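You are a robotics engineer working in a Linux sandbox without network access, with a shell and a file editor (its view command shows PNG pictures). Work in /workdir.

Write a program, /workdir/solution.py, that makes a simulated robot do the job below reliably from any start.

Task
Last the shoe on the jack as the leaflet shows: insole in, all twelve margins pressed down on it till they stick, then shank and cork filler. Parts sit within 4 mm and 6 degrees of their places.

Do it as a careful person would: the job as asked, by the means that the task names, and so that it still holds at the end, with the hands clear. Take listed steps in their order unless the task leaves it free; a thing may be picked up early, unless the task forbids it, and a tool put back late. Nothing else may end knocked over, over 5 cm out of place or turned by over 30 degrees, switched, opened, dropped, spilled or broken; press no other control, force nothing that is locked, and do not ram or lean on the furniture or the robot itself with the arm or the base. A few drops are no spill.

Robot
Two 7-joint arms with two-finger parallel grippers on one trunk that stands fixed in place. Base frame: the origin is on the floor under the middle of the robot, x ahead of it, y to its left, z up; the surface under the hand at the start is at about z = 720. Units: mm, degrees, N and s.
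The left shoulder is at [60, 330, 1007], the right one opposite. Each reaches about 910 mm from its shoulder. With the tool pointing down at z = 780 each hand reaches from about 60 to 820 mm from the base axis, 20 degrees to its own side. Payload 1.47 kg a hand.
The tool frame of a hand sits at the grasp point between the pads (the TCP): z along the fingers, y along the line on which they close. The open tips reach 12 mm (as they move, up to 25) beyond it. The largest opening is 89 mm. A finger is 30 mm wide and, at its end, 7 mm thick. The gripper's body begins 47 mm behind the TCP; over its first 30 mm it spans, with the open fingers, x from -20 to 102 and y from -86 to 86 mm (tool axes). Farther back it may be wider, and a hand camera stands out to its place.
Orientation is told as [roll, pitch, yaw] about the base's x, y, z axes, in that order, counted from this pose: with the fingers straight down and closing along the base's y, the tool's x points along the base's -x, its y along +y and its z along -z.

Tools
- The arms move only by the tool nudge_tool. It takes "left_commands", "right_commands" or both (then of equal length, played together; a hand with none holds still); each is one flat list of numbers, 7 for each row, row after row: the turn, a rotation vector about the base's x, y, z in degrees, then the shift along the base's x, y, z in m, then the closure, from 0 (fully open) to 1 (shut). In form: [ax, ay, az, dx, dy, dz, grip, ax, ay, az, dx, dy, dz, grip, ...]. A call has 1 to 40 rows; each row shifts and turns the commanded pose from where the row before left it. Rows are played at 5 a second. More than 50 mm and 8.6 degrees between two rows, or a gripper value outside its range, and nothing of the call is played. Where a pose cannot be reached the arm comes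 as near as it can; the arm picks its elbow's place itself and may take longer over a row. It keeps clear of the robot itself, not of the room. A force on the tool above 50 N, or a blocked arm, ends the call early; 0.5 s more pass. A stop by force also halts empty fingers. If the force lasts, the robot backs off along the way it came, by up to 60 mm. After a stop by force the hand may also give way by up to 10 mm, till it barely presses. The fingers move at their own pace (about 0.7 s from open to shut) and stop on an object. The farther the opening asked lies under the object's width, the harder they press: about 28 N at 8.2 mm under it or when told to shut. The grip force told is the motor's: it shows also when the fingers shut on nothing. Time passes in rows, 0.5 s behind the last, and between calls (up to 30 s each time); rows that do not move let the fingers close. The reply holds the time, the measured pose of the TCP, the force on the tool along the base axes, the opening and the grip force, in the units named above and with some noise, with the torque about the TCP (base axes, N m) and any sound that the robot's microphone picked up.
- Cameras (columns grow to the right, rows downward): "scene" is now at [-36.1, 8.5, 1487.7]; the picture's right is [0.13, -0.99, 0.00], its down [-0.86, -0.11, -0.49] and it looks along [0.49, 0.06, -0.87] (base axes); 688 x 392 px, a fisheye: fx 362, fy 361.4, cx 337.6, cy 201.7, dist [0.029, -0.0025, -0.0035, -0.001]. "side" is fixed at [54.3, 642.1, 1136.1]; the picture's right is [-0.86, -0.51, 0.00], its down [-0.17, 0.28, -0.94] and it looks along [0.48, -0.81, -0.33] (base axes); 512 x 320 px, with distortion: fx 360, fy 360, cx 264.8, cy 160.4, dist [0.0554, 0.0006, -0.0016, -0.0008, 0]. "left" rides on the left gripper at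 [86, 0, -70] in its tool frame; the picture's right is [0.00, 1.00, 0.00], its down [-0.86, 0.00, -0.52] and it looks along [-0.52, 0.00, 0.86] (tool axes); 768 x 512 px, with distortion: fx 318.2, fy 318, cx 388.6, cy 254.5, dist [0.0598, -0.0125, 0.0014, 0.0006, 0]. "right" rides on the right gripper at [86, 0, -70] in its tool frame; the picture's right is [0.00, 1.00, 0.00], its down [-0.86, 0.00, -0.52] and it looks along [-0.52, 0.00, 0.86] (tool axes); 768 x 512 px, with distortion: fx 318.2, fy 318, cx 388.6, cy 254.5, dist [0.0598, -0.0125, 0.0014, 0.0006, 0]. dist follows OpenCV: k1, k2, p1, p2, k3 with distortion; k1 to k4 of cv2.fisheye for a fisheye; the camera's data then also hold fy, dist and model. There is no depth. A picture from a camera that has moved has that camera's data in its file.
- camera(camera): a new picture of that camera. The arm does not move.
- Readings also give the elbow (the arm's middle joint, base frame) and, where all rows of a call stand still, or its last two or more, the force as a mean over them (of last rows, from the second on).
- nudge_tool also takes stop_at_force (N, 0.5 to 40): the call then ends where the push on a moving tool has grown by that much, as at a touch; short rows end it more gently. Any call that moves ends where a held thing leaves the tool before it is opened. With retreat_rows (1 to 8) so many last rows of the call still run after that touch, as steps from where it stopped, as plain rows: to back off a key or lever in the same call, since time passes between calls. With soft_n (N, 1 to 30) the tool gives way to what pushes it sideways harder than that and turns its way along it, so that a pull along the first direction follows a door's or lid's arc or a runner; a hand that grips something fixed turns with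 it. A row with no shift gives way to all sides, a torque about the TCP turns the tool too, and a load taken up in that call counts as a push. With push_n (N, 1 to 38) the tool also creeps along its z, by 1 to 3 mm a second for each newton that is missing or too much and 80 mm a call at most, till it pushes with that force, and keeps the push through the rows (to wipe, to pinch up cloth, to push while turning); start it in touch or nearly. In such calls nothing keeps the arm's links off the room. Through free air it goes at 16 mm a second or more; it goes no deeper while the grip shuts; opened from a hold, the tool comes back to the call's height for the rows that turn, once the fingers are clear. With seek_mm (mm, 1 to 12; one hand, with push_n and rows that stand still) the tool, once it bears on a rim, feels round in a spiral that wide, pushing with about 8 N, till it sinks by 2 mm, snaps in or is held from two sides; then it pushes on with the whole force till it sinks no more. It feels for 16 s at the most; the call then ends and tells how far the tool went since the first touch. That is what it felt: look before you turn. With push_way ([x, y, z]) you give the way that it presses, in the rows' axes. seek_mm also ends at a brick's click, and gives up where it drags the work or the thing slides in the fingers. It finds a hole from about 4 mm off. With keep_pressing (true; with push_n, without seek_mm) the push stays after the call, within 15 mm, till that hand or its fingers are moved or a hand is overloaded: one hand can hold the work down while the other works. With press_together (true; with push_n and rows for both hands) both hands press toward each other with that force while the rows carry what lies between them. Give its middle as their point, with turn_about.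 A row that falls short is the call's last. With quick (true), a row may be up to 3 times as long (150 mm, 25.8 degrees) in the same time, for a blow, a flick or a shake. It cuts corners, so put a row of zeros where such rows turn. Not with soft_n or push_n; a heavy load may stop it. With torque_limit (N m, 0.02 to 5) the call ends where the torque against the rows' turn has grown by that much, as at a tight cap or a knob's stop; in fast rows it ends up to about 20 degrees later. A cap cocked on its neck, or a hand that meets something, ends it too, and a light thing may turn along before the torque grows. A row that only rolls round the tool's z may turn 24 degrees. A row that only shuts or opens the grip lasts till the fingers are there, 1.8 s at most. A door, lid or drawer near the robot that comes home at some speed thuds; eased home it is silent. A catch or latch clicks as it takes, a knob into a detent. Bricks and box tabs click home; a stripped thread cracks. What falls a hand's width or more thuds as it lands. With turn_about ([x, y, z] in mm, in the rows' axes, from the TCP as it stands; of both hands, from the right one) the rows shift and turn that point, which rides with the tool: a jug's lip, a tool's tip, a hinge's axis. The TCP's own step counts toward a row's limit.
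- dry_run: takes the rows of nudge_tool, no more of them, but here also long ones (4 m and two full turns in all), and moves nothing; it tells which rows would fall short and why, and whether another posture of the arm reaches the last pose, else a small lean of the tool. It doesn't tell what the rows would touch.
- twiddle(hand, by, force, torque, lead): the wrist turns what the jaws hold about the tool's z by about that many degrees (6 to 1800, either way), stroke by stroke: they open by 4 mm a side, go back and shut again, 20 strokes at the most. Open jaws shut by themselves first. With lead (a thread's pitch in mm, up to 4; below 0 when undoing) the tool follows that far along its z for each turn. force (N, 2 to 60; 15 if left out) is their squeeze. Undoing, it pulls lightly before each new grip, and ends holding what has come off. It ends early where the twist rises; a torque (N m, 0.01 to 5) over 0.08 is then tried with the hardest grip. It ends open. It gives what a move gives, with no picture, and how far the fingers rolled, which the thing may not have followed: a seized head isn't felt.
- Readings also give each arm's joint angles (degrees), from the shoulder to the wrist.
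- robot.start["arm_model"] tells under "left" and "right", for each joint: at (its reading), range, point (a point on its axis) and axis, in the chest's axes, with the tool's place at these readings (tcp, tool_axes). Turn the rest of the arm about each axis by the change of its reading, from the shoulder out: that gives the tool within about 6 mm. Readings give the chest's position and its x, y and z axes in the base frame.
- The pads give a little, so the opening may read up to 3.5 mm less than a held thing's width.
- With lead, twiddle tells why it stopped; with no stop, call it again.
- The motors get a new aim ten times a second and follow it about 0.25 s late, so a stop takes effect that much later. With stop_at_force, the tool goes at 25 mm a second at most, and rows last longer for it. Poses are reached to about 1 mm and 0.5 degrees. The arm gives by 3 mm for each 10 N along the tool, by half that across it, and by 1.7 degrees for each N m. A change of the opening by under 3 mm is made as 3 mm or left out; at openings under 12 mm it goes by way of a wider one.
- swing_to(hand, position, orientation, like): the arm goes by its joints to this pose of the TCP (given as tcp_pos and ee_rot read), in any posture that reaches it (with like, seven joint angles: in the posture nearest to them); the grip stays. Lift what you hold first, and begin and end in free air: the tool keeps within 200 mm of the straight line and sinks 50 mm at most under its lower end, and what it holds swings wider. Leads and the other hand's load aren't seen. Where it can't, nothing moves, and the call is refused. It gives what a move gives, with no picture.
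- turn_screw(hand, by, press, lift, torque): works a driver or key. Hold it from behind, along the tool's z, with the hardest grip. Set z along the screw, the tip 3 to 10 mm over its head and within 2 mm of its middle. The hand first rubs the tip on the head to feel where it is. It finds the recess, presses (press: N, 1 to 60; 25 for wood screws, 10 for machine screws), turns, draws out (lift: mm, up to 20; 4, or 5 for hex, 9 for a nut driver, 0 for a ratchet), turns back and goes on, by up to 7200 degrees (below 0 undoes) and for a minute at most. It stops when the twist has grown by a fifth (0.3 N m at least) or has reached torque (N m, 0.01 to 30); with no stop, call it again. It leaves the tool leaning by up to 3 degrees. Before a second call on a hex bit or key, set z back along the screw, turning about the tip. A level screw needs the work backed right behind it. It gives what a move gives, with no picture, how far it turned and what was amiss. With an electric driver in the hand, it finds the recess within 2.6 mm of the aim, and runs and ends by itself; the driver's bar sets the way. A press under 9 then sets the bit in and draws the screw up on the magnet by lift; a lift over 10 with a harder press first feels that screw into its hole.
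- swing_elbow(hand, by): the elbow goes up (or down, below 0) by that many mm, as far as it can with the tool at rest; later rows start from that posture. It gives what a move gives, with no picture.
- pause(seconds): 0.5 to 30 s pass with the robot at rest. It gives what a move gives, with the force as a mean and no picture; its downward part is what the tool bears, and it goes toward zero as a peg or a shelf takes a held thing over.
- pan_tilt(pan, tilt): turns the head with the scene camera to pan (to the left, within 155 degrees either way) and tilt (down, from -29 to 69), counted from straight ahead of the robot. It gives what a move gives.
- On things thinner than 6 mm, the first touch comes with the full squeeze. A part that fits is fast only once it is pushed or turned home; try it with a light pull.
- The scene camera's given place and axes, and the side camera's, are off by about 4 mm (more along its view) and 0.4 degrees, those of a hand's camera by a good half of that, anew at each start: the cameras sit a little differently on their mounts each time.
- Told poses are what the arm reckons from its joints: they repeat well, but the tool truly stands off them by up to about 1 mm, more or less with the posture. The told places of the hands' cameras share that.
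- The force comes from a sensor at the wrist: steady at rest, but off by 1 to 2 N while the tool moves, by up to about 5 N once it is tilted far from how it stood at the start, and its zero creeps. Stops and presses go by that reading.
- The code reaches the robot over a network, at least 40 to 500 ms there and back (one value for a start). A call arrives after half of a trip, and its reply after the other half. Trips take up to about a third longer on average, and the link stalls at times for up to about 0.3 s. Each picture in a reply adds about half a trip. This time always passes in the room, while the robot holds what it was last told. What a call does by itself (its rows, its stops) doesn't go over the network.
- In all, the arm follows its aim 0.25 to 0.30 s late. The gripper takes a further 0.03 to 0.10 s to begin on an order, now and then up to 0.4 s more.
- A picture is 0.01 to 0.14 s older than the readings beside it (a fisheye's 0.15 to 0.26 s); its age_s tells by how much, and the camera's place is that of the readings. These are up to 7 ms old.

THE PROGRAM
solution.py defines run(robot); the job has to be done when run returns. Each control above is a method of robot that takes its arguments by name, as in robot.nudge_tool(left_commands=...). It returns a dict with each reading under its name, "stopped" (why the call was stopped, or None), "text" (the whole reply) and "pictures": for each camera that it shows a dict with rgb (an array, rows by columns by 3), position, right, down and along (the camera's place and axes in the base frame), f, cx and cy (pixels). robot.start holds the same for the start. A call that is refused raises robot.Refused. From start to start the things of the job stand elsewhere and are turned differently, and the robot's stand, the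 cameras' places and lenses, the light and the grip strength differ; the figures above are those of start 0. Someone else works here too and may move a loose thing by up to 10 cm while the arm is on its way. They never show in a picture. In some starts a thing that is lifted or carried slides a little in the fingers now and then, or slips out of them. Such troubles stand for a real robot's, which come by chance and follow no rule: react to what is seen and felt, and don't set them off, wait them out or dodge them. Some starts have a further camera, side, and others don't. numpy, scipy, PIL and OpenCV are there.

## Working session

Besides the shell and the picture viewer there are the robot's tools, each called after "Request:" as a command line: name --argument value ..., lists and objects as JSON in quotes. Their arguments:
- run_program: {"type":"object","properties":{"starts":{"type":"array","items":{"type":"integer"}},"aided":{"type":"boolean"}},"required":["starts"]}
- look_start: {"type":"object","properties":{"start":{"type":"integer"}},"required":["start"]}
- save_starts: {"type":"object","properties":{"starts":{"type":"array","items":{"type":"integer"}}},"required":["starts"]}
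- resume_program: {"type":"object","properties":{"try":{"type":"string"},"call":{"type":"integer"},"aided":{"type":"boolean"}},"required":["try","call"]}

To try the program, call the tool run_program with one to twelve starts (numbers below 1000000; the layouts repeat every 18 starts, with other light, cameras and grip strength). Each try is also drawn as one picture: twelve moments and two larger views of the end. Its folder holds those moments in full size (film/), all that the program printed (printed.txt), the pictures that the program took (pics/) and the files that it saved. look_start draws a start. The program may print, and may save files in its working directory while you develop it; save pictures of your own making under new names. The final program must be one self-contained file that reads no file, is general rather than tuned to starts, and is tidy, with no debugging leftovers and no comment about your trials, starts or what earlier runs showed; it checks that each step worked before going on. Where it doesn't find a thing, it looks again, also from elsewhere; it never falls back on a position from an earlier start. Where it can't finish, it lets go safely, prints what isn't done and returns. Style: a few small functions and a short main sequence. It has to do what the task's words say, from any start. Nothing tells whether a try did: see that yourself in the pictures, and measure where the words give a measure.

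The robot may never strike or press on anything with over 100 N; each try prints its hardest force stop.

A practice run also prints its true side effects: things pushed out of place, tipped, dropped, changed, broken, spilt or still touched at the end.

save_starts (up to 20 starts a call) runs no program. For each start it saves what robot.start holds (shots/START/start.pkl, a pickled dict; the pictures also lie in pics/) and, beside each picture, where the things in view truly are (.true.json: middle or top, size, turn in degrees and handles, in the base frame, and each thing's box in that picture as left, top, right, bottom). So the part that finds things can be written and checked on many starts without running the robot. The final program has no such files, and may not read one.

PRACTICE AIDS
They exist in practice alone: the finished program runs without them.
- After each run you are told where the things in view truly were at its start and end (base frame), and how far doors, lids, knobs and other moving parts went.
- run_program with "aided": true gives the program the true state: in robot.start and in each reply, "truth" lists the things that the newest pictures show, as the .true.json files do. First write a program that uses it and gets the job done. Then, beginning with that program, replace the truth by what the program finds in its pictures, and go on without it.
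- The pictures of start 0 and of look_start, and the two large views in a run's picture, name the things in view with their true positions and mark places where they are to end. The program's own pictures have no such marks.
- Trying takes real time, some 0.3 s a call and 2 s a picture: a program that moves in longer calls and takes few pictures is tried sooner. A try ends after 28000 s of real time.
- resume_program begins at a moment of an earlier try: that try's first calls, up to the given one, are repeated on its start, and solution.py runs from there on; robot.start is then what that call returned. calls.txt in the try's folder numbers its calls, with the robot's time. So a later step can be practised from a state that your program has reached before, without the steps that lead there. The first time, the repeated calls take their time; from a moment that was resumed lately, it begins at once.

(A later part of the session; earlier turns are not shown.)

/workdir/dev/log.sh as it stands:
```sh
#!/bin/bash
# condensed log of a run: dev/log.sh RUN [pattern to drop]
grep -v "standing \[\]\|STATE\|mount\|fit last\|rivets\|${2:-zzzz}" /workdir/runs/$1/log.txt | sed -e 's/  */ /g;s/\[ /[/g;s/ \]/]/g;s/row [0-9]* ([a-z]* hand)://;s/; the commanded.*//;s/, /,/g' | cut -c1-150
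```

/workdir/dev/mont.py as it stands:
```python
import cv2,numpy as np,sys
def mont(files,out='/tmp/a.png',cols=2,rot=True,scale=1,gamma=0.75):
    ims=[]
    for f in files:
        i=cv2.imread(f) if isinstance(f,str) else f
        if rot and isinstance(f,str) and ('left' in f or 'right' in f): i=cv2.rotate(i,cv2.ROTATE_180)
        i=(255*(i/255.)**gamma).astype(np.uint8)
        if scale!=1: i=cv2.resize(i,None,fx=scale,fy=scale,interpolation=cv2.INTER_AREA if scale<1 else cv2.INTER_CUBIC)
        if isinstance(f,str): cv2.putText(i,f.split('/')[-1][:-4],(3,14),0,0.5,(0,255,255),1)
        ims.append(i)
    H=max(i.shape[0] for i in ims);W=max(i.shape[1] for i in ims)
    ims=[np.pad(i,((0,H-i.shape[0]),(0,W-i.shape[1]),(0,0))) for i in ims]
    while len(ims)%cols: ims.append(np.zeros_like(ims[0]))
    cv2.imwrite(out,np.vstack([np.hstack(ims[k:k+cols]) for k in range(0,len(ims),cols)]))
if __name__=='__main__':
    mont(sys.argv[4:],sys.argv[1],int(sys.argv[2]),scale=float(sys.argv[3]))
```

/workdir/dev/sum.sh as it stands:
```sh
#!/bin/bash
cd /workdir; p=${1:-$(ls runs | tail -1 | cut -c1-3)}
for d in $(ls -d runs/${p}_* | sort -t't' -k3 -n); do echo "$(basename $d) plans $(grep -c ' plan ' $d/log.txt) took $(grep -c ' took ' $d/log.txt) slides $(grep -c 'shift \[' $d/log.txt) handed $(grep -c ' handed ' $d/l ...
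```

```bash
cd /workdir; bash dev/sum.sh 033; for s in 10012 10013 10015 10017 10019 10020; do echo == $s; bash dev/log.sh 033_start$s | grep 'refit\|plan\|handed\|Not done\|force on the tool\|SHORT\|standing\|heard\|touch$\|settle' | grep -v "refit.*None XX" | cut -c1-110; done | head -150
```

```text
033_start10012 plans 4 took 3 slides 1 handed 0 fix 0 short 1 lost 0  
033_start10013 plans 4 took 3 slides 1 handed 0 fix 0 short 0 lost 0  
033_start10015 plans 4 took 3 slides 1 handed 0 fix 1 short 0 lost 0  
033_start10017 plans 3 took 3 slides 0 handed 0 fix 0 short 0 lost 0  
033_start10019 plans 4 took 3 slides 1 handed 0 fix 0 short 0 lost 0  
033_start10020 plans 4 took 3 slides 1 handed 0 fix 0 short 0 lost 0  
== 10012
35 plan left -26 0 shift [-0. 15.] at [-66.3 115.7 27.5] clear -2.0 
49 plan left -26 0 shift None at [-65.4 125.9 27.] clear 8.0 
52 refit insole [-0.1 -0.1 0.5 -0.1 0.1 -0.3]
57 refit insole [0.6 -0.1 -0.2 -1.1 -0. 0.5]
59 refit insole [0. 0. -0.4 -0. -0. -0.3]
61 refit insole [0.2 -0. 0.3 0.2 0.2 -0.2]
67 refit insole [0.8 0.7 -2. -0.1 -0.1 -1.]
67 settle insole True
168 plan right 0 0 shift None at [-34.5 -100.9 -21.5] clear 8.1 
171 refit shank [-0.6 1. 0.5 -0.1 -0.3 2.1]
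176 refit shank [1.1 1. 0.2 -0.1 0.2 1.3]
178 refit shank [-1.3 -0.1 0.1 0.1 0.1 0.8]
180 refit shank [0.6 -0.6 -0.1 -0. -0.1 0.4]
191 refit shank [0.1 0.1 -0.2 -0.1 0.2 -0.6]
191 settle shank True
201 plan right -7 0 shift None at [102.3 -154.5 -21.1] clear 45.9 
204 refit cork filler [-0.2 0.8 -0.3 -0.2 0.1 1.2]
209 refit cork filler [-0.1 -0.2 0.2 -0.3 -0.3 1.1]
211 refit cork filler [-0.7 0.2 -0.6 0.2 -1.3 -0.5]
213 refit cork filler [0.5 -0.8 0.1 -0.2 -0.3 1.8]
224 refit cork filler [0. 0.6 -1.1 0.1 -0.8 0.7]
224 settle cork filler True
 225 SHORT ['row 1 (row 1: the arm is stretched; short by 5.0 mm and 0.0 degrees)']
== 10013
35 plan left -26 0 shift None at [2. 149.9 -22.] clear 56.1 
38 refit insole [0.4 0.2 -0.4 -0.1 0.1 -0.1]
43 refit insole [0.9 -0.6 -0.3 -0.8 0.1 -0.2]
45 refit insole [-0.5 0.2 -0. -0.1 -0.1 -0.1]
47 refit insole [0.1 0.6 -0.5 0. 0.2 0.4]
53 refit insole [-0.1 0.2 -3.7 -0.3 -1. -0.1]
53 settle insole True
150 plan right 0 0 shift [-10. -25.] at [-140.7 -69.2 -27.8] clear -16.2 
164 plan right 0 0 shift None at [-149.5 -92.4 -26.] clear 8.5 
167 refit shank [-0.7 -0.4 0.2 0. -0.2 2.4]
172 refit shank [0.7 -0.1 -0.1 0.4 0.3 0.3]
174 refit shank [0.2 0.3 -1.5 -0.2 -0.7 0.]
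176 refit shank [-0.1 -0.2 0.9 -0.1 0.3 -0.4]
187 refit shank [-0.5 0.9 -0.5 -0.2 0.6 -0.1]
187 settle shank True
197 plan right -7 0 shift None at [-17.6 -157.2 -25.7] clear 46.5 
200 refit cork filler [0.4 -0.6 0.5 -0.3 0.1 2.4]
205 refit cork filler [-0.6 -1.1 -0.3 -0.5 -1.7 -0.4]
207 refit cork filler [0.3 0.7 -0.1 -0.2 -0.2 -0.4]
209 refit cork filler [1.8 -0.2 -0.1 0.3 1.3 -0.1]
220 refit cork filler [-0.2 -1. -0.9 0.6 -0.5 2.6]
220 settle cork filler True
== 10015
47 plan left -110 0 shift None at [-21.2 167.9 14.7] clear 30.8 
50 refit insole [0.9 -0.7 -0. -0. -0.2 0.3]
55 refit insole [1.2 -0.8 -0.8 0.8 0.3 0.2]
57 refit insole [-0.1 0.4 0.3 -0.1 -0.4 -0.2]
59 refit insole [-0.3 0.3 0.2 0.2 0.3 0.3]
65 refit insole [-0.8 -0.5 -4.6 -0.1 -0.5 3.8]
65 settle insole True
164 plan right 0 0 shift None at [-54.8 -162.9 28.5] clear 69.7 
167 refit shank [0.9 2. 0.2 -0.3 -0.8 1.9]
172 refit shank [0.6 -0. -0. -0.5 0.2 0.9]
174 refit shank [0. -0.1 -0. 0.2 0. 0.3]
176 refit shank [-0.3 0.3 1. -0.1 0.5 0.8]
187 refit shank [-0.1 0.8 -1.5 0.1 0.5 -0.3]
187 settle shank True
197 plan right -7 0 shift [0. -25.] at [74.4 -92.6 28.6] clear -14.5 
211 plan right -7 0 shift None at [74.1 -112.4 31.3] clear 7.3 
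214 refit cork filler [1.3 1.7 0.4 -0.7 -0.4 2.6]
219 refit cork filler [1.4 0.8 -0.9 -0.3 -0.2 -0.6]
221 refit cork filler [-0.7 0.2 -0.4 0.1 0.1 2.4]
223 refit cork filler [0.6 0.1 1.3 0.3 -0.2 -2.4]
234 refit cork filler [-2.1 0.3 -2. -0.2 -0.4 1.8]
243 refit cork filler [-0.9 -0. -1.8 -0.3 -0.2 2.2]
243 settle cork filler True
== 10017
35 plan left -26 0 shift None at [27.6 131. -24.2] clear 38.5 
38 refit insole [-0.6 -1. 1.2 -0.1 0.3 0.8]
43 refit insole [0.3 -0.7 -0.6 -0.6 0. -0.1]
45 refit insole [0.3 0.3 0.1 -0.1 0. -0.3]
47 refit insole [-0.2 0.2 0.3 -0.1 0.1 0.5]
53 refit insole [0.9 0.5 -3. -0.3 -1.1 0.3]
53 settle insole True
155 plan right 0 0 shift None at [-51.5 -104.3 -32.5] clear 4.8 
158 refit shank [-1. 0.1 -1.4 -0.3 -0.5 3.4]
163 refit shank [0.1 -0.3 -0.2 0.3 -0.4 2.5]
165 refit shank [0.5 -0.3 -0. -0.1 0.4 0.1]
167 refit shank [0.2 -0.2 -0.1 0.1 -0.1 0.4]
178 refit shank [1. -0.3 -1.3 0. -0.1 -0.4]
178 settle shank True
188 plan right -7 0 shift None at [72.1 -183.9 -32.3] clear 72.6 
191 refit cork filler [-0.8 -0.7 -0.2 -0.2 -1.5 2.2]
196 refit cork filler [0.3 0.1 -0.7 -0.1 -0.8 0.7]
198 refit cork filler [0.1 -0.4 -0.1 0.1 -0. -0.7]
200 refit cork filler [0.3 0.1 0.6 -0.1 0.2 0.4]
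212 refit cork filler [0.4 -0.4 -1.6 0.8 -0.5 0.6]
212 settle cork filler True
== 10019
35 plan left -26 0 shift None at [-64.3 177.6 -26.3] clear 83.9 
38 refit insole [-0.5 0.6 -0.4 0. -0.1 -1.2]
43 refit insole [0.9 -0.4 0.3 -0.8 0. -0.1]
45 refit insole [0.5 -0.5 -0.4 -0.1 0. 0.2]
47 refit insole [-0. -0.2 0.8 -0. 0.1 0.3]
53 refit insole [0.6 -0.2 -3.2 0. -0.8 0.6]
53 settle insole True
149 plan right 0 0 shift [-0. -10.] at [-79.3 -96.1 -30.7] clear 1.4 
163 plan right 0 0 shift None at [-77.6 -102.6 -30.9] clear 8.0 
166 refit shank [0.7 0.1 0.3 0.1 0.5 1.5]
171 refit shank [0.5 0.4 -1.2 0.2 -0.7 1.1]
173 refit shank [-0.9 -0.5 0.9 -0.2 0.8 0.4]
175 refit shank [-0. 0.2 0.3 0. 0.3 0.1]
186 refit shank [1.2 0.8 -0.8 -0.1 0.2 -0.5]
186 settle shank True
196 plan right -7 0 shift None at [48.8 -178.1 -30.3] clear 62.3 
199 refit cork filler [0.8 -0.3 -0.5 -0.6 -1.7 2.6]
204 refit cork filler [1.4 0.7 -0.2 -0.6 0.5 -0.4]
206 refit cork filler [-1.7 -0.5 -0.1 -0.1 -1.4 1.5]
208 refit cork filler [-0.5 0.4 0.1 0.2 -0.2 -0.6]
219 refit cork filler [0. -0.3 -1.4 0.5 -0.6 1.9]
219 settle cork filler True
== 10020
36 plan left -110 0 shift None at [-61.6 102.4 7.] clear 14.2 
39 refit insole [0.5 -0.8 -0.3 -0. 0.1 -0.6]
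44 refit insole [1.4 -0.6 -0.1 0.7 -0.2 -0.1]
46 refit insole [-1.2 -0.2 0.2 -0.2 -0. -0.8]
48 refit insole [0.4 -0.1 -0.4 -0.2 -0.1 0.5]
54 refit insole [-0.1 -0. -2.9 -0.2 -0.3 3.5]
54 settle insole True
150 plan right 0 0 shift None at [-124.6 -153. 22.5] clear 61.1 
153 refit shank [-0.5 -0.6 1. 0.3 0.5 1.5]
158 refit shank [0.4 -0.5 0. 0.4 -0.3 1.9]
160 refit shank [-1. -0.5 0. 0. 0.1 0.3]
162 refit shank [0.2 0.2 0.3 0. 0.4 0.4]
173 refit shank [0.3 0.4 -1. 0.1 -0.1 -0.3]
173 settle shank True
183 plan right -7 0 shift [0. -15.] at [11.1 -97.4 23.] clear -2.7 
197 plan right -7 0 shift None at [11.6 -109.9 22.9] clear 9.6 
200 refit cork filler [0.8 0.2 -0.4 -0. -0. -0.3]
205 refit cork filler [0.1 -1. 0. -0.1 -0.1 0.1]
207 refit cork filler [-1.2 -0.2 -1.1 0.8 -2.1 -1.]
209 refit cork filler [0.7 0.1 0.5 -0.4 1.2 0.5]
220 refit cork filler [-0.6 0.4 -0.6 0.1 -1. 0.4]
220 settle cork filler True
```

```bash
cd /workdir && cat > dev/end.py <<'E'
import glob,sys,cv2
sys.path.insert(0,'dev')
from mont import mont
ims=[]
for d in sorted(glob.glob(f'runs/{sys.argv[1]}_*')):
    P=sorted(f for f in glob.glob(d+'/pics/*.png') if 'left' in f[-10:] or 'right' in f[-10:])
    im=cv2.rotate(cv2.imread(P[-1]),cv2.ROTATE_180)[130:512,200:568].copy();cv2.putText(im,d[5:],(3,14),0,.5,(0,255,255));ims.append(im)
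mont(ims,cols=3 if len(ims)<=6 else 4,scale=1)
E
python3 dev/end.py 033; ls runs/033_start10012/film
```

```text
00_0s.png
01_19s.png
02_38s.png
03_65s.png
04_91s.png
05_113s.png
06_136s.png
07_175s.png
08_216s.png
09_258s.png
10_314s.png
11_353s.png
```

View /tmp/a.png

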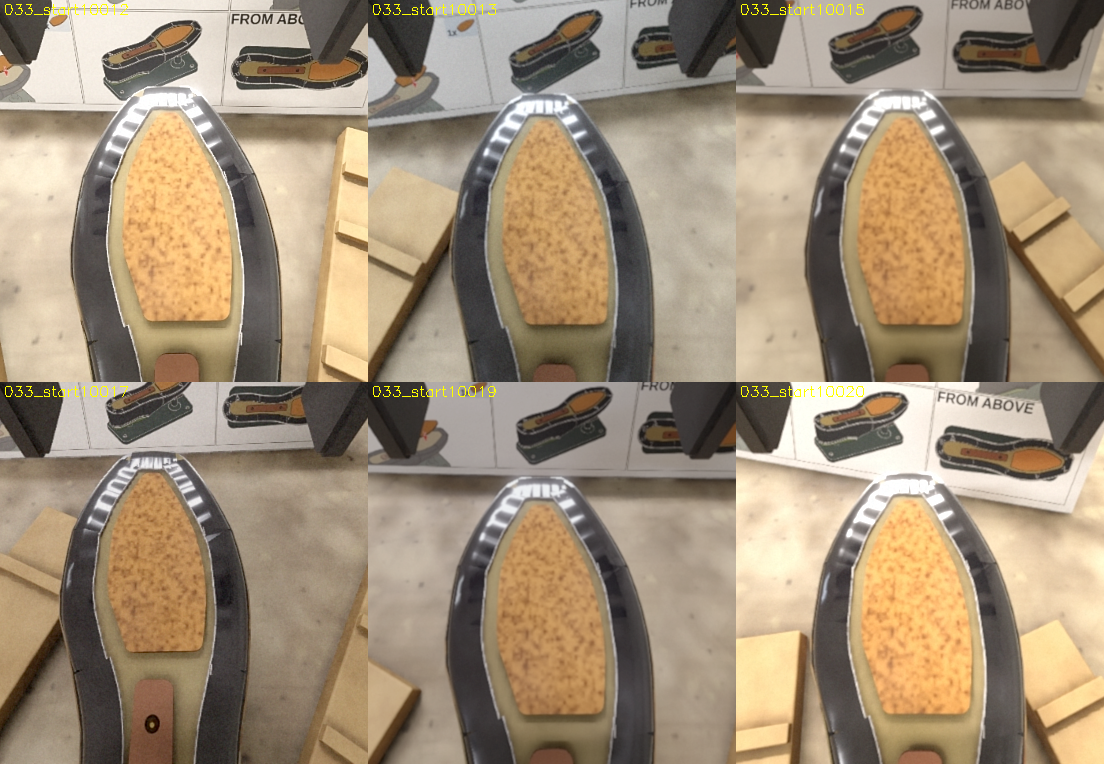

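Request:
run_program --starts '[10008,10009,10010,10011,10014,10016,10018,10021,10022,10023,10024,10025]'

```text
start 10008: the program ran to its end; ended at 372 s after 236 calls; force stops 0; side effects: none; picture: runs/034_start10008/film.png
truly, at the start (base frame, mm): riveted insole board middle [416.0, 131.0, 754.0], turned -17.0 degrees; wooden shank middle [392.0, -185.0, 752.0], turned 19.0 degrees; cork filler middle [531.0, -137.0, 752.0], turned 19.0 degrees; jack shoe inner waist margin middle [443.0, 8.0, 848.0], turned to 102.0 degrees (shut 0.0, open 102.0); jack shoe inner ball margin middle [512.0, 22.0, 849.0], turned to 102.0 degrees (shut 0.0, open 102.0); jack shoe inner quarter margin middle [379.0, 9.0, 847.0], turned to 102.0 degrees (shut 0.0, open 102.0); jack shoe inner toe margin middle [575.0, 14.0, 847.0], turned to 102.0 degrees (shut 0.0, open 102.0); jack shoe inner heel corner margin middle [334.0, 6.0, 847.0], turned to 102.0 degrees (shut 0.0, open 102.0); jack shoe outer waist margin middle [443.0, -65.0, 847.0], turned to 102.0 degrees (shut 0.0, open 102.0); jack shoe outer quarter margin middle [378.0, -61.0, 846.0], turned to 102.0 degrees (shut 0.0, open 102.0); jack shoe outer ball margin middle [514.0, -74.0, 848.0], turned to 102.0 degrees (shut 0.0, open 102.0); jack shoe heel back margin middle [316.0, -25.0, 847.0], turned to 102.0 degrees (shut 0.0, open 102.0); jack shoe outer heel corner margin middle [334.0, -55.0, 847.0], turned to 102.0 degrees (shut 0.0, open 102.0); jack shoe toe tip margin middle [608.0, -22.0, 846.0], turned to 102.0 degrees (shut 0.0, open 102.0); jack shoe outer toe margin middle [575.0, -58.0, 847.0], turned to 102.0 degrees (shut 0.0, open 102.0); insole rest middle [416.0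, 131.0, 735.0], turned -17.0 degrees
truly, at the end (base frame, mm): riveted insole board middle [463.0, -25.0, 838.0], turned -1.0 degrees; wooden shank middle [426.0, -26.0, 839.0], turned 0.0 degrees; cork filler middle [534.0, -28.0, 839.0], turned -1.0 degrees; jack shoe outer quarter margin middle [379.0, -48.0, 839.0], turned to 0.5 degrees (shut 0.0, open 102.0); jack shoe outer heel corner margin middle [341.0, -43.0, 839.0], turned to 0.5 degrees (shut 0.0, open 102.0); jack shoe outer waist margin middle [444.0, -52.0, 839.0], turned to 0.5 degrees (shut 0.0, open 102.0); jack shoe heel back margin middle [330.0, -25.0, 839.0], turned to 0.5 degrees (shut 0.0, open 102.0); filler rest middle [468.0, -166.0, 735.0], turned 21.0 degrees; insole rest middle [416.0, 131.0, 735.0], turned -17.0 degrees; jack shoe inner heel corner margin middle [341.0, -7.0, 839.0], turned to 0.5 degrees (shut 0.0, open 102.0); jack shoe outer ball margin middle [514.0, -59.0, 839.0], turned to 0.5 degrees (shut 0.0, open 102.0); jack shoe inner quarter margin middle [378.0, -4.0, 839.0], turned to 0.5 degrees (shut 0.0, open 102.0); jack shoe inner waist margin middle [444.0, -7.0, 839.0], turned to 0.5 degrees (shut 0.0, open 102.0); lasted black shoe middle [565.0, 590.0, 786.0], turned -90.0 degrees; jack shoe outer toe margin middle [570.0, -47.0, 839.0], turned to 0.6 degrees (shut 0.0, open 102.0); jack shoe inner ball margin middle [515.0, 7.0, 839.0], turned to 0.5 degrees (shut 0.0, open 102.0)
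truly, parts that move: jack shoe inner waist margin turns from 0 (shut) to 102 (open) degrees: 102 at the start, -0 to 115.3 on the way, 0.5 at the end; jack shoe inner ball margin turns from 0 (shut) to 102 (open) degrees: 102 at the start, -0 to 102 on the way, 0.5 at the end; jack shoe inner quarter margin turns from 0 (shut) to 102 (open) degrees: 102 at the start, -0 to 102 on the way, 0.5 at the end; jack shoe inner toe margin turns from 0 (shut) to 102 (open) degrees: 102 at the start, -0 to 102 on the way, 0.5 at the end; jack shoe inner heel corner margin turns from 0 (shut) to 102 (open) degrees: 102 at the start, -0 to 102 on the way, 0.5 at the end; jack shoe outer waist margin turns from 0 (shut) to 102 (open) degrees: 102 at the start, -0 to 116 on the way, 0.5 at the end; jack shoe outer quarter margin turns from 0 (shut) to 102 (open) degrees: 102 at the start, -0 to 102 on the way, 0.5 at the end; jack shoe outer ball margin turns from 0 (shut) to 102 (open) degrees: 102 at the start, -0 to 102 on the way, 0.5 at the end
[]

start 10009: the program ran to its end; ended at 389 s after 208 calls; force stops 0; side effects: none; picture: runs/034_start10009/film.png
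truly, at the start (base frame, mm): riveted insole board middle [428.0, 123.0, 754.0], turned 16.0 degrees; wooden shank middle [321.0, -200.0, 752.0], turned 16.0 degrees; cork filler middle [463.0, -161.0, 752.0], turned 16.0 degrees; jack shoe inner ball margin middle [462.0, 22.0, 849.0], turned to 102.0 degrees (shut 0.0, open 102.0); jack shoe inner waist margin middle [393.0, 8.0, 848.0], turned to 102.0 degrees (shut 0.0, open 102.0); jack shoe inner toe margin middle [525.0, 14.0, 847.0], turned to 102.0 degrees (shut 0.0, open 102.0); jack shoe inner quarter margin middle [329.0, 9.0, 847.0], turned to 102.0 degrees (shut 0.0, open 102.0); jack shoe toe tip margin middle [558.0, -22.0, 846.0], turned to 102.0 degrees (shut 0.0, open 102.0); jack shoe inner heel corner margin middle [284.0, 6.0, 847.0], turned to 102.0 degrees (shut 0.0, open 102.0); jack shoe outer waist margin middle [393.0, -65.0, 847.0], turned to 102.0 degrees (shut 0.0, open 102.0); jack shoe outer ball margin middle [464.0, -74.0, 848.0], turned to 102.0 degrees (shut 0.0, open 102.0); jack shoe outer toe margin middle [525.0, -58.0, 847.0], turned to 102.0 degrees (shut 0.0, open 102.0); jack shoe outer quarter margin middle [328.0, -61.0, 846.0], turned to 102.0 degrees (shut 0.0, open 102.0); jack shoe heel back margin middle [266.0, -25.0, 847.0], turned to 102.0 degrees (shut 0.0, open 102.0); jack shoe outer heel corner margin middle [284.0, -55.0, 847.0], turned to 102.0 degrees (shut 0.0, open 102.0); insole rest middle [428.0, 123.0, 735.0], turned 16.0 degrees
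truly, at the end (base frame, mm): riveted insole board middle [412.0, -25.0, 838.0], turned -1.0 degrees; wooden shank middle [375.0, -27.0, 839.0], turned -1.0 degrees; cork filler middle [486.0, -27.0, 839.0], turned 0.0 degrees; jack shoe outer quarter margin middle [329.0, -48.0, 839.0], turned to 0.5 degrees (shut 0.0, open 102.0); filler rest middle [398.0, -178.0, 735.0], turned 16.0 degrees; jack shoe outer waist margin middle [394.0, -52.0, 839.0], turned to 0.5 degrees (shut 0.0, open 102.0); jack shoe outer heel corner margin middle [291.0, -43.0, 839.0], turned to 0.5 degrees (shut 0.0, open 102.0); jack shoe outer ball margin middle [464.0, -59.0, 839.0], turned to 0.5 degrees (shut 0.0, open 102.0); jack shoe heel back margin middle [280.0, -25.0, 839.0], turned to 0.5 degrees (shut 0.0, open 102.0); lasted black shoe middle [515.0, 590.0, 786.0], turned -90.0 degrees; insole rest middle [428.0, 123.0, 735.0], turned 16.0 degrees; jack shoe inner heel corner margin middle [291.0, -7.0, 839.0], turned to 0.5 degrees (shut 0.0, open 102.0); jack shoe inner quarter margin middle [328.0, -4.0, 839.0], turned to 0.5 degrees (shut 0.0, open 102.0); jack shoe inner waist margin middle [394.0, -7.0, 839.0], turned to 0.5 degrees (shut 0.0, open 102.0); jack shoe outer toe margin middle [520.0, -47.0, 839.0], turned to 0.5 degrees (shut 0.0, open 102.0); jack shoe inner ball margin middle [465.0, 7.0, 839.0], turned to 0.5 degrees (shut 0.0, open 102.0)
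truly, parts that move: jack shoe inner ball margin turns from 0 (shut) to 102 (open) degrees: 102 at the start, -0 to 102 on the way, 0.5 at the end; jack shoe inner waist margin turns from 0 (shut) to 102 (open) degrees: 102 at the start, -0 to 115.6 on the way, 0.5 at the end; jack shoe inner toe margin turns from 0 (shut) to 102 (open) degrees: 102 at the start, -0 to 102 on the way, 0.5 at the end; jack shoe inner quarter margin turns from 0 (shut) to 102 (open) degrees: 102 at the start, -0 to 102.1 on the way, 0.5 at the end; jack shoe toe tip margin turns from 0 (shut) to 102 (open) degrees: 102 at the start, -0 to 102 on the way, 0.5 at the end; jack shoe inner heel corner margin turns from 0 (shut) to 102 (open) degrees: 102 at the start, -0 to 102 on the way, 0.5 at the end; jack shoe outer waist margin turns from 0 (shut) to 102 (open) degrees: 102 at the start, -0 to 116.8 on the way, 0.5 at the end; jack shoe outer ball margin turns from 0 (shut) to 102 (open) degrees: 102 at the start, -0 to 102 on the way, 0.5 at the end
[]

start 10010: the program ran to its end; ended at 413 s after 231 calls; force stops 0; side effects: none; picture: runs/034_start10010/film.png
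truly, at the start (base frame, mm): riveted insole board middle [376.0, 118.0, 754.0], turned 16.0 degrees; wooden shank middle [309.0, -188.0, 752.0], turned 0.0 degrees; cork filler middle [456.0, -189.0, 752.0], turned 0.0 degrees; jack shoe outer waist margin middle [393.0, -115.0, 847.0], turned to 102.0 degrees (shut 0.0, open 102.0); jack shoe outer ball margin middle [464.0, -124.0, 848.0], turned to 102.0 degrees (shut 0.0, open 102.0); jack shoe outer quarter margin middle [329.0, -111.0, 846.0], turned to 102.0 degrees (shut 0.0, open 102.0); jack shoe inner waist margin middle [393.0, -42.0, 848.0], turned to 102.0 degrees (shut 0.0, open 102.0); jack shoe inner ball margin middle [462.0, -28.0, 849.0], turned to 102.0 degrees (shut 0.0, open 102.0); jack shoe inner quarter margin middle [329.0, -41.0, 847.0], turned to 102.0 degrees (shut 0.0, open 102.0); jack shoe outer heel corner margin middle [284.0, -105.0, 847.0], turned to 102.0 degrees (shut 0.0, open 102.0); jack shoe outer toe margin middle [525.0, -108.0, 847.0], turned to 102.0 degrees (shut 0.0, open 102.0); jack shoe inner heel corner margin middle [284.0, -44.0, 847.0], turned to 102.0 degrees (shut 0.0, open 102.0); jack shoe heel back margin middle [266.0, -75.0, 847.0], turned to 102.0 degrees (shut 0.0, open 102.0); jack shoe inner toe margin middle [525.0, -36.0, 847.0], turned to 102.0 degrees (shut 0.0, open 102.0); jack shoe toe tip margin middle [558.0, -72.0, 846.0], turned to 102.0 degrees (shut 0.0, open 102.0); filler rest middle [389.0, -188.0, 735.0], turned 0.0 degrees
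truly, at the end (base frame, mm): riveted insole board middle [412.0, -75.0, 838.0], turned -1.0 degrees; wooden shank middle [376.0, -77.0, 839.0], turned -1.0 degrees; cork filler middle [484.0, -78.0, 840.0], turned 0.0 degrees; jack shoe outer quarter margin middle [329.0, -98.0, 839.0], turned to 0.5 degrees (shut 0.0, open 102.0); jack shoe outer waist margin middle [394.0, -102.0, 839.0], turned to 0.5 degrees (shut 0.0, open 102.0); jack shoe outer heel corner margin middle [291.0, -93.0, 839.0], turned to 0.5 degrees (shut 0.0, open 102.0); jack shoe outer ball margin middle [464.0, -109.0, 839.0], turned to 0.5 degrees (shut 0.0, open 102.0); jack shoe heel back margin middle [280.0, -75.0, 839.0], turned to 0.5 degrees (shut 0.0, open 102.0); filler rest middle [391.0, -201.0, 735.0], turned 0.0 degrees; jack shoe inner heel corner margin middle [291.0, -57.0, 839.0], turned to 0.5 degrees (shut 0.0, open 102.0); jack shoe inner quarter margin middle [328.0, -54.0, 839.0], turned to 0.5 degrees (shut 0.0, open 102.0); jack shoe inner waist margin middle [394.0, -57.0, 839.0], turned to 0.5 degrees (shut 0.0, open 102.0); lasted black shoe middle [515.0, 540.0, 786.0], turned -90.0 degrees; jack shoe outer toe margin middle [520.0, -97.0, 839.0], turned to 0.5 degrees (shut 0.0, open 102.0); jack shoe inner ball margin middle [465.0, -43.0, 839.0], turned to 0.5 degrees (shut 0.0, open 102.0); insole rest middle [377.0, 116.0, 735.0], turned 17.0 degrees
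truly, parts that move: jack shoe outer waist margin turns from 0 (shut) to 102 (open) degrees: 102 at the start, -0 to 115.7 on the way, 0.5 at the end; jack shoe outer ball margin turns from 0 (shut) to 102 (open) degrees: 102 at the start, -0 to 102 on the way, 0.5 at the end; jack shoe outer quarter margin turns from 0 (shut) to 102 (open) degrees: 102 at the start, -0 to 102 on the way, 0.5 at the end; jack shoe inner waist margin turns from 0 (shut) to 102 (open) degrees: 102 at the start, -0 to 114 on the way, 0.5 at the end; jack shoe inner ball margin turns from 0 (shut) to 102 (open) degrees: 102 at the start, -0 to 102 on the way, 0.5 at the end; jack shoe inner quarter margin turns from 0 (shut) to 102 (open) degrees: 102 at the start, -0 to 102 on the way, 0.5 at the end; jack shoe outer heel corner margin turns from 0 (shut) to 102 (open) degrees: 102 at the start, -0 to 102 on the way, 0.5 at the end; jack shoe outer toe margin turns from 0 (shut) to 102 (open) degrees: 102 at the start, -0 to 102 on the way, 0.5 at the end
[]

start 10011: the program ran to its end; ended at 365 s after 208 calls; force stops 0; side effects: none; picture: runs/034_start10011/film.png
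truly, at the start (base frame, mm): riveted insole board middle [388.0, 123.0, 754.0], turned -12.0 degrees; wooden shank middle [390.0, -208.0, 752.0], turned -20.0 degrees; cork filler middle [527.0, -260.0, 752.0], turned -20.0 degrees; jack shoe outer waist margin middle [393.0, -115.0, 847.0], turned to 102.0 degrees (shut 0.0, open 102.0); jack shoe outer quarter margin middle [329.0, -111.0, 846.0], turned to 102.0 degrees (shut 0.0, open 102.0); jack shoe outer ball margin middle [464.0, -124.0, 848.0], turned to 102.0 degrees (shut 0.0, open 102.0); jack shoe inner waist margin middle [393.0, -42.0, 848.0], turned to 102.0 degrees (shut 0.0, open 102.0); jack shoe inner ball margin middle [462.0, -28.0, 849.0], turned to 102.0 degrees (shut 0.0, open 102.0); jack shoe inner quarter margin middle [329.0, -41.0, 847.0], turned to 102.0 degrees (shut 0.0, open 102.0); jack shoe outer heel corner margin middle [284.0, -105.0, 847.0], turned to 102.0 degrees (shut 0.0, open 102.0); jack shoe inner heel corner margin middle [284.0, -44.0, 847.0], turned to 102.0 degrees (shut 0.0, open 102.0); jack shoe heel back margin middle [266.0, -75.0, 847.0], turned to 102.0 degrees (shut 0.0, open 102.0); jack shoe outer toe margin middle [525.0, -108.0, 847.0], turned to 102.0 degrees (shut 0.0, open 102.0); jack shoe inner toe margin middle [525.0, -36.0, 847.0], turned to 102.0 degrees (shut 0.0, open 102.0); jack shoe toe tip margin middle [558.0, -72.0, 846.0], turned to 102.0 degrees (shut 0.0, open 102.0); filler rest middle [464.0, -236.0, 735.0], turned -20.0 degrees
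truly, at the end (base frame, mm): riveted insole board middle [413.0, -75.0, 838.0], turned -1.0 degrees; wooden shank middle [376.0, -77.0, 839.0], turned 0.0 degrees; cork filler middle [485.0, -77.0, 839.0], turned 0.0 degrees; jack shoe outer quarter margin middle [329.0, -98.0, 839.0], turned to 0.5 degrees (shut 0.0, open 102.0); jack shoe outer waist margin middle [394.0, -102.0, 839.0], turned to 0.5 degrees (shut 0.0, open 102.0); jack shoe outer heel corner margin middle [291.0, -93.0, 839.0], turned to 0.5 degrees (shut 0.0, open 102.0); jack shoe outer ball margin middle [464.0, -109.0, 839.0], turned to 0.5 degrees (shut 0.0, open 102.0); jack shoe heel back margin middle [280.0, -75.0, 839.0], turned to 0.5 degrees (shut 0.0, open 102.0); jack shoe inner heel corner margin middle [291.0, -57.0, 839.0], turned to 0.5 degrees (shut 0.0, open 102.0); jack shoe inner quarter margin middle [328.0, -54.0, 839.0], turned to 0.5 degrees (shut 0.0, open 102.0); filler rest middle [465.0, -236.0, 735.0], turned -20.0 degrees; jack shoe inner waist margin middle [394.0, -57.0, 839.0], turned to 0.5 degrees (shut 0.0, open 102.0); lasted black shoe middle [515.0, 540.0, 786.0], turned -90.0 degrees; jack shoe outer toe margin middle [520.0, -97.0, 839.0], turned to 0.5 degrees (shut 0.0, open 102.0); jack shoe inner ball margin middle [465.0, -43.0, 839.0], turned to 0.5 degrees (shut 0.0, open 102.0); insole rest middle [388.0, 124.0, 735.0], turned -12.0 degrees
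truly, parts that move: jack shoe outer waist margin turns from 0 (shut) to 102 (open) degrees: 102 at the start, -0 to 115.2 on the way, 0.5 at the end; jack shoe outer quarter margin turns from 0 (shut) to 102 (open) degrees: 102 at the start, -0 to 102 on the way, 0.5 at the end; jack shoe outer ball margin turns from 0 (shut) to 102 (open) degrees: 102 at the start, -0 to 102 on the way, 0.5 at the end; jack shoe inner waist margin turns from 0 (shut) to 102 (open) degrees: 102 at the start, -0 to 117 on the way, 0.5 at the end; jack shoe inner ball margin turns from 0 (shut) to 102 (open) degrees: 102 at the start, -0 to 102 on the way, 0.5 at the end; jack shoe inner quarter margin turns from 0 (shut) to 102 (open) degrees: 102 at the start, -0 to 102.1 on the way, 0.5 at the end; jack shoe outer heel corner margin turns from 0 (shut) to 102 (open) degrees: 102 at the start, -0 to 102 on the way, 0.5 at the end; jack shoe inner heel corner margin turns from 0 (shut) to 102 (open) degrees: 102 at the start, -0 to 102 on the way, 0.5 at the end
[]

start 10014: the program ran to its end; ended at 395 s after 222 calls; force stops 0; side effects: none; picture: runs/034_start10014/film.png
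truly, at the start (base frame, mm): riveted insole board middle [417.0, 139.0, 754.0], turned -27.0 degrees; wooden shank middle [350.0, -152.0, 752.0], turned 4.0 degrees; cork filler middle [496.0, -141.0, 752.0], turned 4.0 degrees; jack shoe inner ball margin middle [462.0, 22.0, 849.0], turned to 102.0 degrees (shut 0.0, open 102.0); jack shoe inner waist margin middle [393.0, 8.0, 848.0], turned to 102.0 degrees (shut 0.0, open 102.0); jack shoe inner toe margin middle [525.0, 14.0, 847.0], turned to 102.0 degrees (shut 0.0, open 102.0); jack shoe outer ball margin middle [464.0, -74.0, 848.0], turned to 102.0 degrees (shut 0.0, open 102.0); jack shoe outer waist margin middle [393.0, -65.0, 847.0], turned to 102.0 degrees (shut 0.0, open 102.0); jack shoe outer quarter margin middle [328.0, -61.0, 846.0], turned to 102.0 degrees (shut 0.0, open 102.0); jack shoe inner quarter margin middle [329.0, 9.0, 847.0], turned to 102.0 degrees (shut 0.0, open 102.0); jack shoe toe tip margin middle [558.0, -22.0, 846.0], turned to 102.0 degrees (shut 0.0, open 102.0); jack shoe outer toe margin middle [525.0, -58.0, 847.0], turned to 102.0 degrees (shut 0.0, open 102.0); jack shoe outer heel corner margin middle [284.0, -55.0, 847.0], turned to 102.0 degrees (shut 0.0, open 102.0); jack shoe inner heel corner margin middle [284.0, 6.0, 847.0], turned to 102.0 degrees (shut 0.0, open 102.0); jack shoe heel back margin middle [266.0, -25.0, 847.0], turned to 102.0 degrees (shut 0.0, open 102.0); filler rest middle [430.0, -146.0, 735.0], turned 4.0 degrees
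truly, at the end (base frame, mm): riveted insole board middle [410.0, -25.0, 838.0], turned 0.0 degrees; wooden shank middle [373.0, -27.0, 839.0], turned 0.0 degrees; cork filler middle [485.0, -28.0, 840.0], turned 0.0 degrees; jack shoe outer quarter margin middle [329.0, -48.0, 839.0], turned to 0.5 degrees (shut 0.0, open 102.0); jack shoe outer waist margin middle [394.0, -52.0, 839.0], turned to 0.5 degrees (shut 0.0, open 102.0); jack shoe outer heel corner margin middle [291.0, -43.0, 839.0], turned to 0.5 degrees (shut 0.0, open 102.0); jack shoe outer ball margin middle [464.0, -59.0, 839.0], turned to 0.5 degrees (shut 0.0, open 102.0); filler rest middle [431.0, -153.0, 735.0], turned 5.0 degrees; jack shoe heel back margin middle [280.0, -25.0, 839.0], turned to 0.5 degrees (shut 0.0, open 102.0); insole rest middle [418.0, 139.0, 735.0], turned -27.0 degrees; lasted black shoe middle [515.0, 590.0, 786.0], turned -90.0 degrees; jack shoe inner heel corner margin middle [291.0, -7.0, 839.0], turned to 0.5 degrees (shut 0.0, open 102.0); jack shoe inner quarter margin middle [328.0, -4.0, 839.0], turned to 0.5 degrees (shut 0.0, open 102.0); jack shoe inner waist margin middle [394.0, -7.0, 839.0], turned to 0.5 degrees (shut 0.0, open 102.0); jack shoe outer toe margin middle [520.0, -47.0, 839.0], turned to 0.6 degrees (shut 0.0, open 102.0); jack shoe inner ball margin middle [465.0, 7.0, 839.0], turned to 0.5 degrees (shut 0.0, open 102.0)
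truly, parts that move: jack shoe inner ball margin turns from 0 (shut) to 102 (open) degrees: 102 at the start, -0 to 102 on the way, 0.5 at the end; jack shoe inner waist margin turns from 0 (shut) to 102 (open) degrees: 102 at the start, -0 to 116.2 on the way, 0.5 at the end; jack shoe inner toe margin turns from 0 (shut) to 102 (open) degrees: 102 at the start, -0 to 102 on the way, 0.6 at the end; jack shoe outer ball margin turns from 0 (shut) to 102 (open) degrees: 102 at the start, -0 to 102 on the way, 0.5 at the end; jack shoe outer waist margin turns from 0 (shut) to 102 (open) degrees: 102 at the start, -0 to 117.6 on the way, 0.5 at the end; jack shoe outer quarter margin turns from 0 (shut) to 102 (open) degrees: 102 at the start, -0 to 102 on the way, 0.5 at the end; jack shoe inner quarter margin turns from 0 (shut) to 102 (open) degrees: 102 at the start, -0 to 102 on the way, 0.5 at the end; jack shoe toe tip margin turns from 0 (shut) to 102 (open) degrees: 102 at the start, -0 to 102 on the way, 0.5 at the end
[]

start 10016: the program ran to its end; ended at 371 s after 217 calls; force stops 0; side effects: none; picture: runs/034_start10016/film.png
truly, at the start (base frame, mm): riveted insole board middle [458.0, 168.0, 754.0], turned -10.0 degrees; wooden shank middle [414.0, -150.0, 752.0], turned -25.0 degrees; cork filler middle [547.0, -213.0, 752.0], turned -25.0 degrees; jack shoe inner quarter margin middle [429.0, 9.0, 847.0], turned to 102.0 degrees (shut 0.0, open 102.0); jack shoe inner waist margin middle [493.0, 8.0, 848.0], turned to 102.0 degrees (shut 0.0, open 102.0); jack shoe outer quarter margin middle [428.0, -61.0, 846.0], turned to 102.0 degrees (shut 0.0, open 102.0); jack shoe inner heel corner margin middle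 [384.0, 6.0, 847.0], turned to 102.0 degrees (shut 0.0, open 102.0); jack shoe outer heel corner margin middle [384.0, -55.0, 847.0], turned to 102.0 degrees (shut 0.0, open 102.0); jack shoe outer waist margin middle [493.0, -65.0, 847.0], turned to 102.0 degrees (shut 0.0, open 102.0); jack shoe inner ball margin middle [562.0, 22.0, 849.0], turned to 102.0 degrees (shut 0.0, open 102.0); jack shoe heel back margin middle [366.0, -25.0, 847.0], turned to 102.0 degrees (shut 0.0, open 102.0); jack shoe outer ball margin middle [564.0, -74.0, 848.0], turned to 102.0 degrees (shut 0.0, open 102.0); jack shoe inner toe margin middle [625.0, 14.0, 847.0], turned to 102.0 degrees (shut 0.0, open 102.0); insole rest middle [458.0, 169.0, 735.0], turned -10.0 degrees; jack shoe outer toe margin middle [625.0, -58.0, 847.0], turned to 102.0 degrees (shut 0.0, open 102.0); filler rest middle [486.0, -184.0, 735.0], turned -25.0 degrees
truly, at the end (base frame, mm): riveted insole board middle [510.0, -26.0, 838.0], turned -1.0 degrees; wooden shank middle [474.0, -27.0, 839.0], turned -1.0 degrees; cork filler middle [585.0, -28.0, 840.0], turned 0.0 degrees; jack shoe outer heel corner margin middle [391.0, -43.0, 839.0], turned to 0.5 degrees (shut 0.0, open 102.0); jack shoe outer quarter margin middle [429.0, -48.0, 839.0], turned to 0.5 degrees (shut 0.0, open 102.0); insole rest middle [458.0, 169.0, 735.0], turned -10.0 degrees; jack shoe heel back margin middle [380.0, -25.0, 839.0], turned to 0.5 degrees (shut 0.0, open 102.0); filler rest middle [487.0, -184.0, 735.0], turned -25.0 degrees; jack shoe outer waist margin middle [494.0, -52.0, 839.0], turned to 0.5 degrees (shut 0.0, open 102.0); jack shoe inner heel corner margin middle [391.0, -7.0, 839.0], turned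 to 0.5 degrees (shut 0.0, open 102.0); jack shoe inner quarter margin middle [428.0, -4.0, 839.0], turned to 0.5 degrees (shut 0.0, open 102.0); jack shoe outer ball margin middle [564.0, -59.0, 839.0], turned to 0.5 degrees (shut 0.0, open 102.0); jack shoe inner waist margin middle [494.0, -7.0, 839.0], turned to 0.5 degrees (shut 0.0, open 102.0)
truly, parts that move: jack shoe inner quarter margin turns from 0 (shut) to 102 (open) degrees: 102 at the start, -0 to 102 on the way, 0.5 at the end; jack shoe inner waist margin turns from 0 (shut) to 102 (open) degrees: 102 at the start, -0 to 105.3 on the way, 0.5 at the end; jack shoe outer quarter margin turns from 0 (shut) to 102 (open) degrees: 102 at the start, -0 to 102 on the way, 0.5 at the end; jack shoe inner heel corner margin turns from 0 (shut) to 102 (open) degrees: 102 at the start, -0 to 102 on the way, 0.5 at the end; jack shoe outer heel corner margin turns from 0 (shut) to 102 (open) degrees: 102 at the start, -0 to 102 on the way, 0.5 at the end; jack shoe outer waist margin turns from 0 (shut) to 102 (open) degrees: 102 at the start, -0 to 103.6 on the way, 0.5 at the end; jack shoe inner ball margin turns from 0 (shut) to 102 (open) degrees: 102 at the start, -0 to 102 on the way, 0.5 at the end; jack shoe heel back margin turns from 0 (shut) to 102 (open) degrees: 102 at the start, -0 to 102 on the way, 0.5 at the end
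[]

start 10018: the program ran to its end; ended at 319 s after 208 calls; force stops 0; side effects: none; picture: runs/034_start10018/film.png
truly, at the start (base frame, mm): riveted insole board middle [437.0, 177.0, 754.0], turned 14.0 degrees; wooden shank middle [395.0, -124.0, 752.0], turned -19.0 degrees; cork filler middle [533.0, -173.0, 752.0], turned -19.0 degrees; jack shoe inner quarter margin middle [379.0, 59.0, 847.0], turned to 102.0 degrees (shut 0.0, open 102.0); jack shoe inner heel corner margin middle [334.0, 56.0, 847.0], turned to 102.0 degrees (shut 0.0, open 102.0); jack shoe inner waist margin middle [443.0, 58.0, 848.0], turned to 102.0 degrees (shut 0.0, open 102.0); jack shoe heel back margin middle [316.0, 25.0, 847.0], turned to 102.0 degrees (shut 0.0, open 102.0); jack shoe outer quarter margin middle [378.0, -11.0, 846.0], turned to 102.0 degrees (shut 0.0, open 102.0); jack shoe outer heel corner margin middle [334.0, -5.0, 847.0], turned to 102.0 degrees (shut 0.0, open 102.0); jack shoe outer waist margin middle [443.0, -15.0, 847.0], turned to 102.0 degrees (shut 0.0, open 102.0); jack shoe inner ball margin middle [512.0, 72.0, 849.0], turned to 102.0 degrees (shut 0.0, open 102.0); jack shoe outer ball margin middle [514.0, -24.0, 848.0], turned to 102.0 degrees (shut 0.0, open 102.0); jack shoe inner toe margin middle [575.0, 64.0, 847.0], turned to 102.0 degrees (shut 0.0, open 102.0); jack shoe outer toe margin middle [575.0, -8.0, 847.0], turned to 102.0 degrees (shut 0.0, open 102.0); jack shoe toe tip margin middle [608.0, 28.0, 846.0], turned to 102.0 degrees (shut 0.0, open 102.0); filler rest middle [470.0, -150.0, 735.0], turned -19.0 degrees
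truly, at the end (base frame, mm): riveted insole board middle [461.0, 25.0, 838.0], turned -1.0 degrees; wooden shank middle [424.0, 23.0, 839.0], turned -1.0 degrees; cork filler middle [535.0, 22.0, 839.0], turned 0.0 degrees; jack shoe inner heel corner margin middle [341.0, 43.0, 839.0], turned to 0.5 degrees (shut 0.0, open 102.0); jack shoe inner quarter margin middle [378.0, 46.0, 839.0], turned to 0.5 degrees (shut 0.0, open 102.0); insole rest middle [438.0, 176.0, 735.0], turned 14.0 degrees; jack shoe heel back margin middle [330.0, 25.0, 839.0], turned to 0.5 degrees (shut 0.0, open 102.0); jack shoe inner waist margin middle [444.0, 43.0, 839.0], turned to 0.5 degrees (shut 0.0, open 102.0); filler rest middle [470.0, -151.0, 735.0], turned -19.0 degrees; jack shoe outer heel corner margin middle [341.0, 7.0, 839.0], turned to 0.5 degrees (shut 0.0, open 102.0); jack shoe inner ball margin middle [515.0, 57.0, 839.0], turned to 0.5 degrees (shut 0.0, open 102.0); jack shoe outer quarter margin middle [379.0, 2.0, 839.0], turned to 0.6 degrees (shut 0.0, open 102.0); jack shoe outer waist margin middle [444.0, -2.0, 839.0], turned to 0.5 degrees (shut 0.0, open 102.0); jack shoe inner toe margin middle [570.0, 52.0, 839.0], turned to 0.5 degrees (shut 0.0, open 102.0); jack shoe outer ball margin middle [514.0, -9.0, 839.0], turned to 0.5 degrees (shut 0.0, open 102.0)
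truly, parts that move: jack shoe inner quarter margin turns from 0 (shut) to 102 (open) degrees: 102 at the start, -0 to 102 on the way, 0.5 at the end; jack shoe inner heel corner margin turns from 0 (shut) to 102 (open) degrees: 102 at the start, -0 to 102 on the way, 0.5 at the end; jack shoe inner waist margin turns from 0 (shut) to 102 (open) degrees: 102 at the start, -0 to 110.5 on the way, 0.5 at the end; jack shoe heel back margin turns from 0 (shut) to 102 (open) degrees: 102 at the start, -0 to 102 on the way, 0.5 at the end; jack shoe outer quarter margin turns from 0 (shut) to 102 (open) degrees: 102 at the start, -0 to 102 on the way, 0.6 at the end; jack shoe outer heel corner margin turns from 0 (shut) to 102 (open) degrees: 102 at the start, -0 to 102 on the way, 0.5 at the end; jack shoe outer waist margin turns from 0 (shut) to 102 (open) degrees: 102 at the start, -0 to 108.7 on the way, 0.5 at the end; jack shoe inner ball margin turns from 0 (shut) to 102 (open) degrees: 102 at the start, -0 to 102 on the way, 0.5 at the end
[]

start 10021: the program ran to its end; ended at 350 s after 208 calls; force stops 0; side effects: none; picture: runs/034_start10021/film.png
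truly, at the start (base frame, mm): riveted insole board middle [372.0, 64.0, 754.0], turned -3.0 degrees; wooden shank middle [262.0, -201.0, 752.0], turned -6.0 degrees; cork filler middle [408.0, -217.0, 752.0], turned -6.0 degrees; jack shoe inner waist margin middle [393.0, 7.0, 848.0], turned to 102.0 degrees (shut 0.0, open 102.0); jack shoe inner quarter margin middle [329.0, 9.0, 847.0], turned to 102.0 degrees (shut 0.0, open 102.0); jack shoe inner ball margin middle [462.0, 22.0, 849.0], turned to 102.0 degrees (shut 0.0, open 102.0); jack shoe outer waist margin middle [393.0, -65.0, 847.0], turned to 102.0 degrees (shut 0.0, open 102.0); jack shoe inner heel corner margin middle [284.0, 6.0, 847.0], turned to 102.0 degrees (shut 0.0, open 102.0); jack shoe outer quarter margin middle [328.0, -61.0, 846.0], turned to 102.0 degrees (shut 0.0, open 102.0); jack shoe outer ball margin middle [464.0, -74.0, 848.0], turned to 102.0 degrees (shut 0.0, open 102.0); jack shoe inner toe margin middle [525.0, 14.0, 847.0], turned to 102.0 degrees (shut 0.0, open 102.0); jack shoe heel back margin middle [266.0, -25.0, 847.0], turned to 102.0 degrees (shut 0.0, open 102.0); jack shoe outer heel corner margin middle [284.0, -55.0, 847.0], turned to 102.0 degrees (shut 0.0, open 102.0); jack shoe outer toe margin middle [525.0, -59.0, 847.0], turned to 102.0 degrees (shut 0.0, open 102.0); jack shoe toe tip margin middle [558.0, -22.0, 846.0], turned to 102.0 degrees (shut 0.0, open 102.0); insole rest middle [372.0, 64.0, 735.0], turned -3.0 degrees
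truly, at the end (base frame, mm): riveted insole board middle [410.0, -25.0, 838.0], turned 0.0 degrees; wooden shank middle [373.0, -27.0, 839.0], turned 0.0 degrees; cork filler middle [485.0, -27.0, 839.0], turned 0.0 degrees; filler rest middle [342.0, -210.0, 735.0], turned -6.0 degrees; jack shoe outer quarter margin middle [329.0, -49.0, 839.0], turned to 0.5 degrees (shut 0.0, open 102.0); jack shoe outer waist margin middle [394.0, -52.0, 839.0], turned to 0.5 degrees (shut 0.0, open 102.0); jack shoe outer heel corner margin middle [291.0, -43.0, 839.0], turned to 0.5 degrees (shut 0.0, open 102.0); jack shoe outer ball margin middle [464.0, -60.0, 839.0], turned to 0.5 degrees (shut 0.0, open 102.0); jack shoe heel back margin middle [280.0, -25.0, 839.0], turned to 0.5 degrees (shut 0.0, open 102.0); lasted black shoe middle [515.0, 590.0, 786.0], turned -90.0 degrees; jack shoe inner heel corner margin middle [291.0, -7.0, 839.0], turned to 0.5 degrees (shut 0.0, open 102.0); jack shoe inner quarter margin middle [328.0, -4.0, 839.0], turned to 0.5 degrees (shut 0.0, open 102.0); jack shoe inner waist margin middle [394.0, -7.0, 839.0], turned to 0.5 degrees (shut 0.0, open 102.0); jack shoe outer toe margin middle [520.0, -47.0, 839.0], turned to 0.5 degrees (shut 0.0, open 102.0); jack shoe inner ball margin middle [465.0, 7.0, 839.0], turned to 0.5 degrees (shut 0.0, open 102.0); soling cradle middle [515.0, 590.0, 754.0], turned -90.0 degrees
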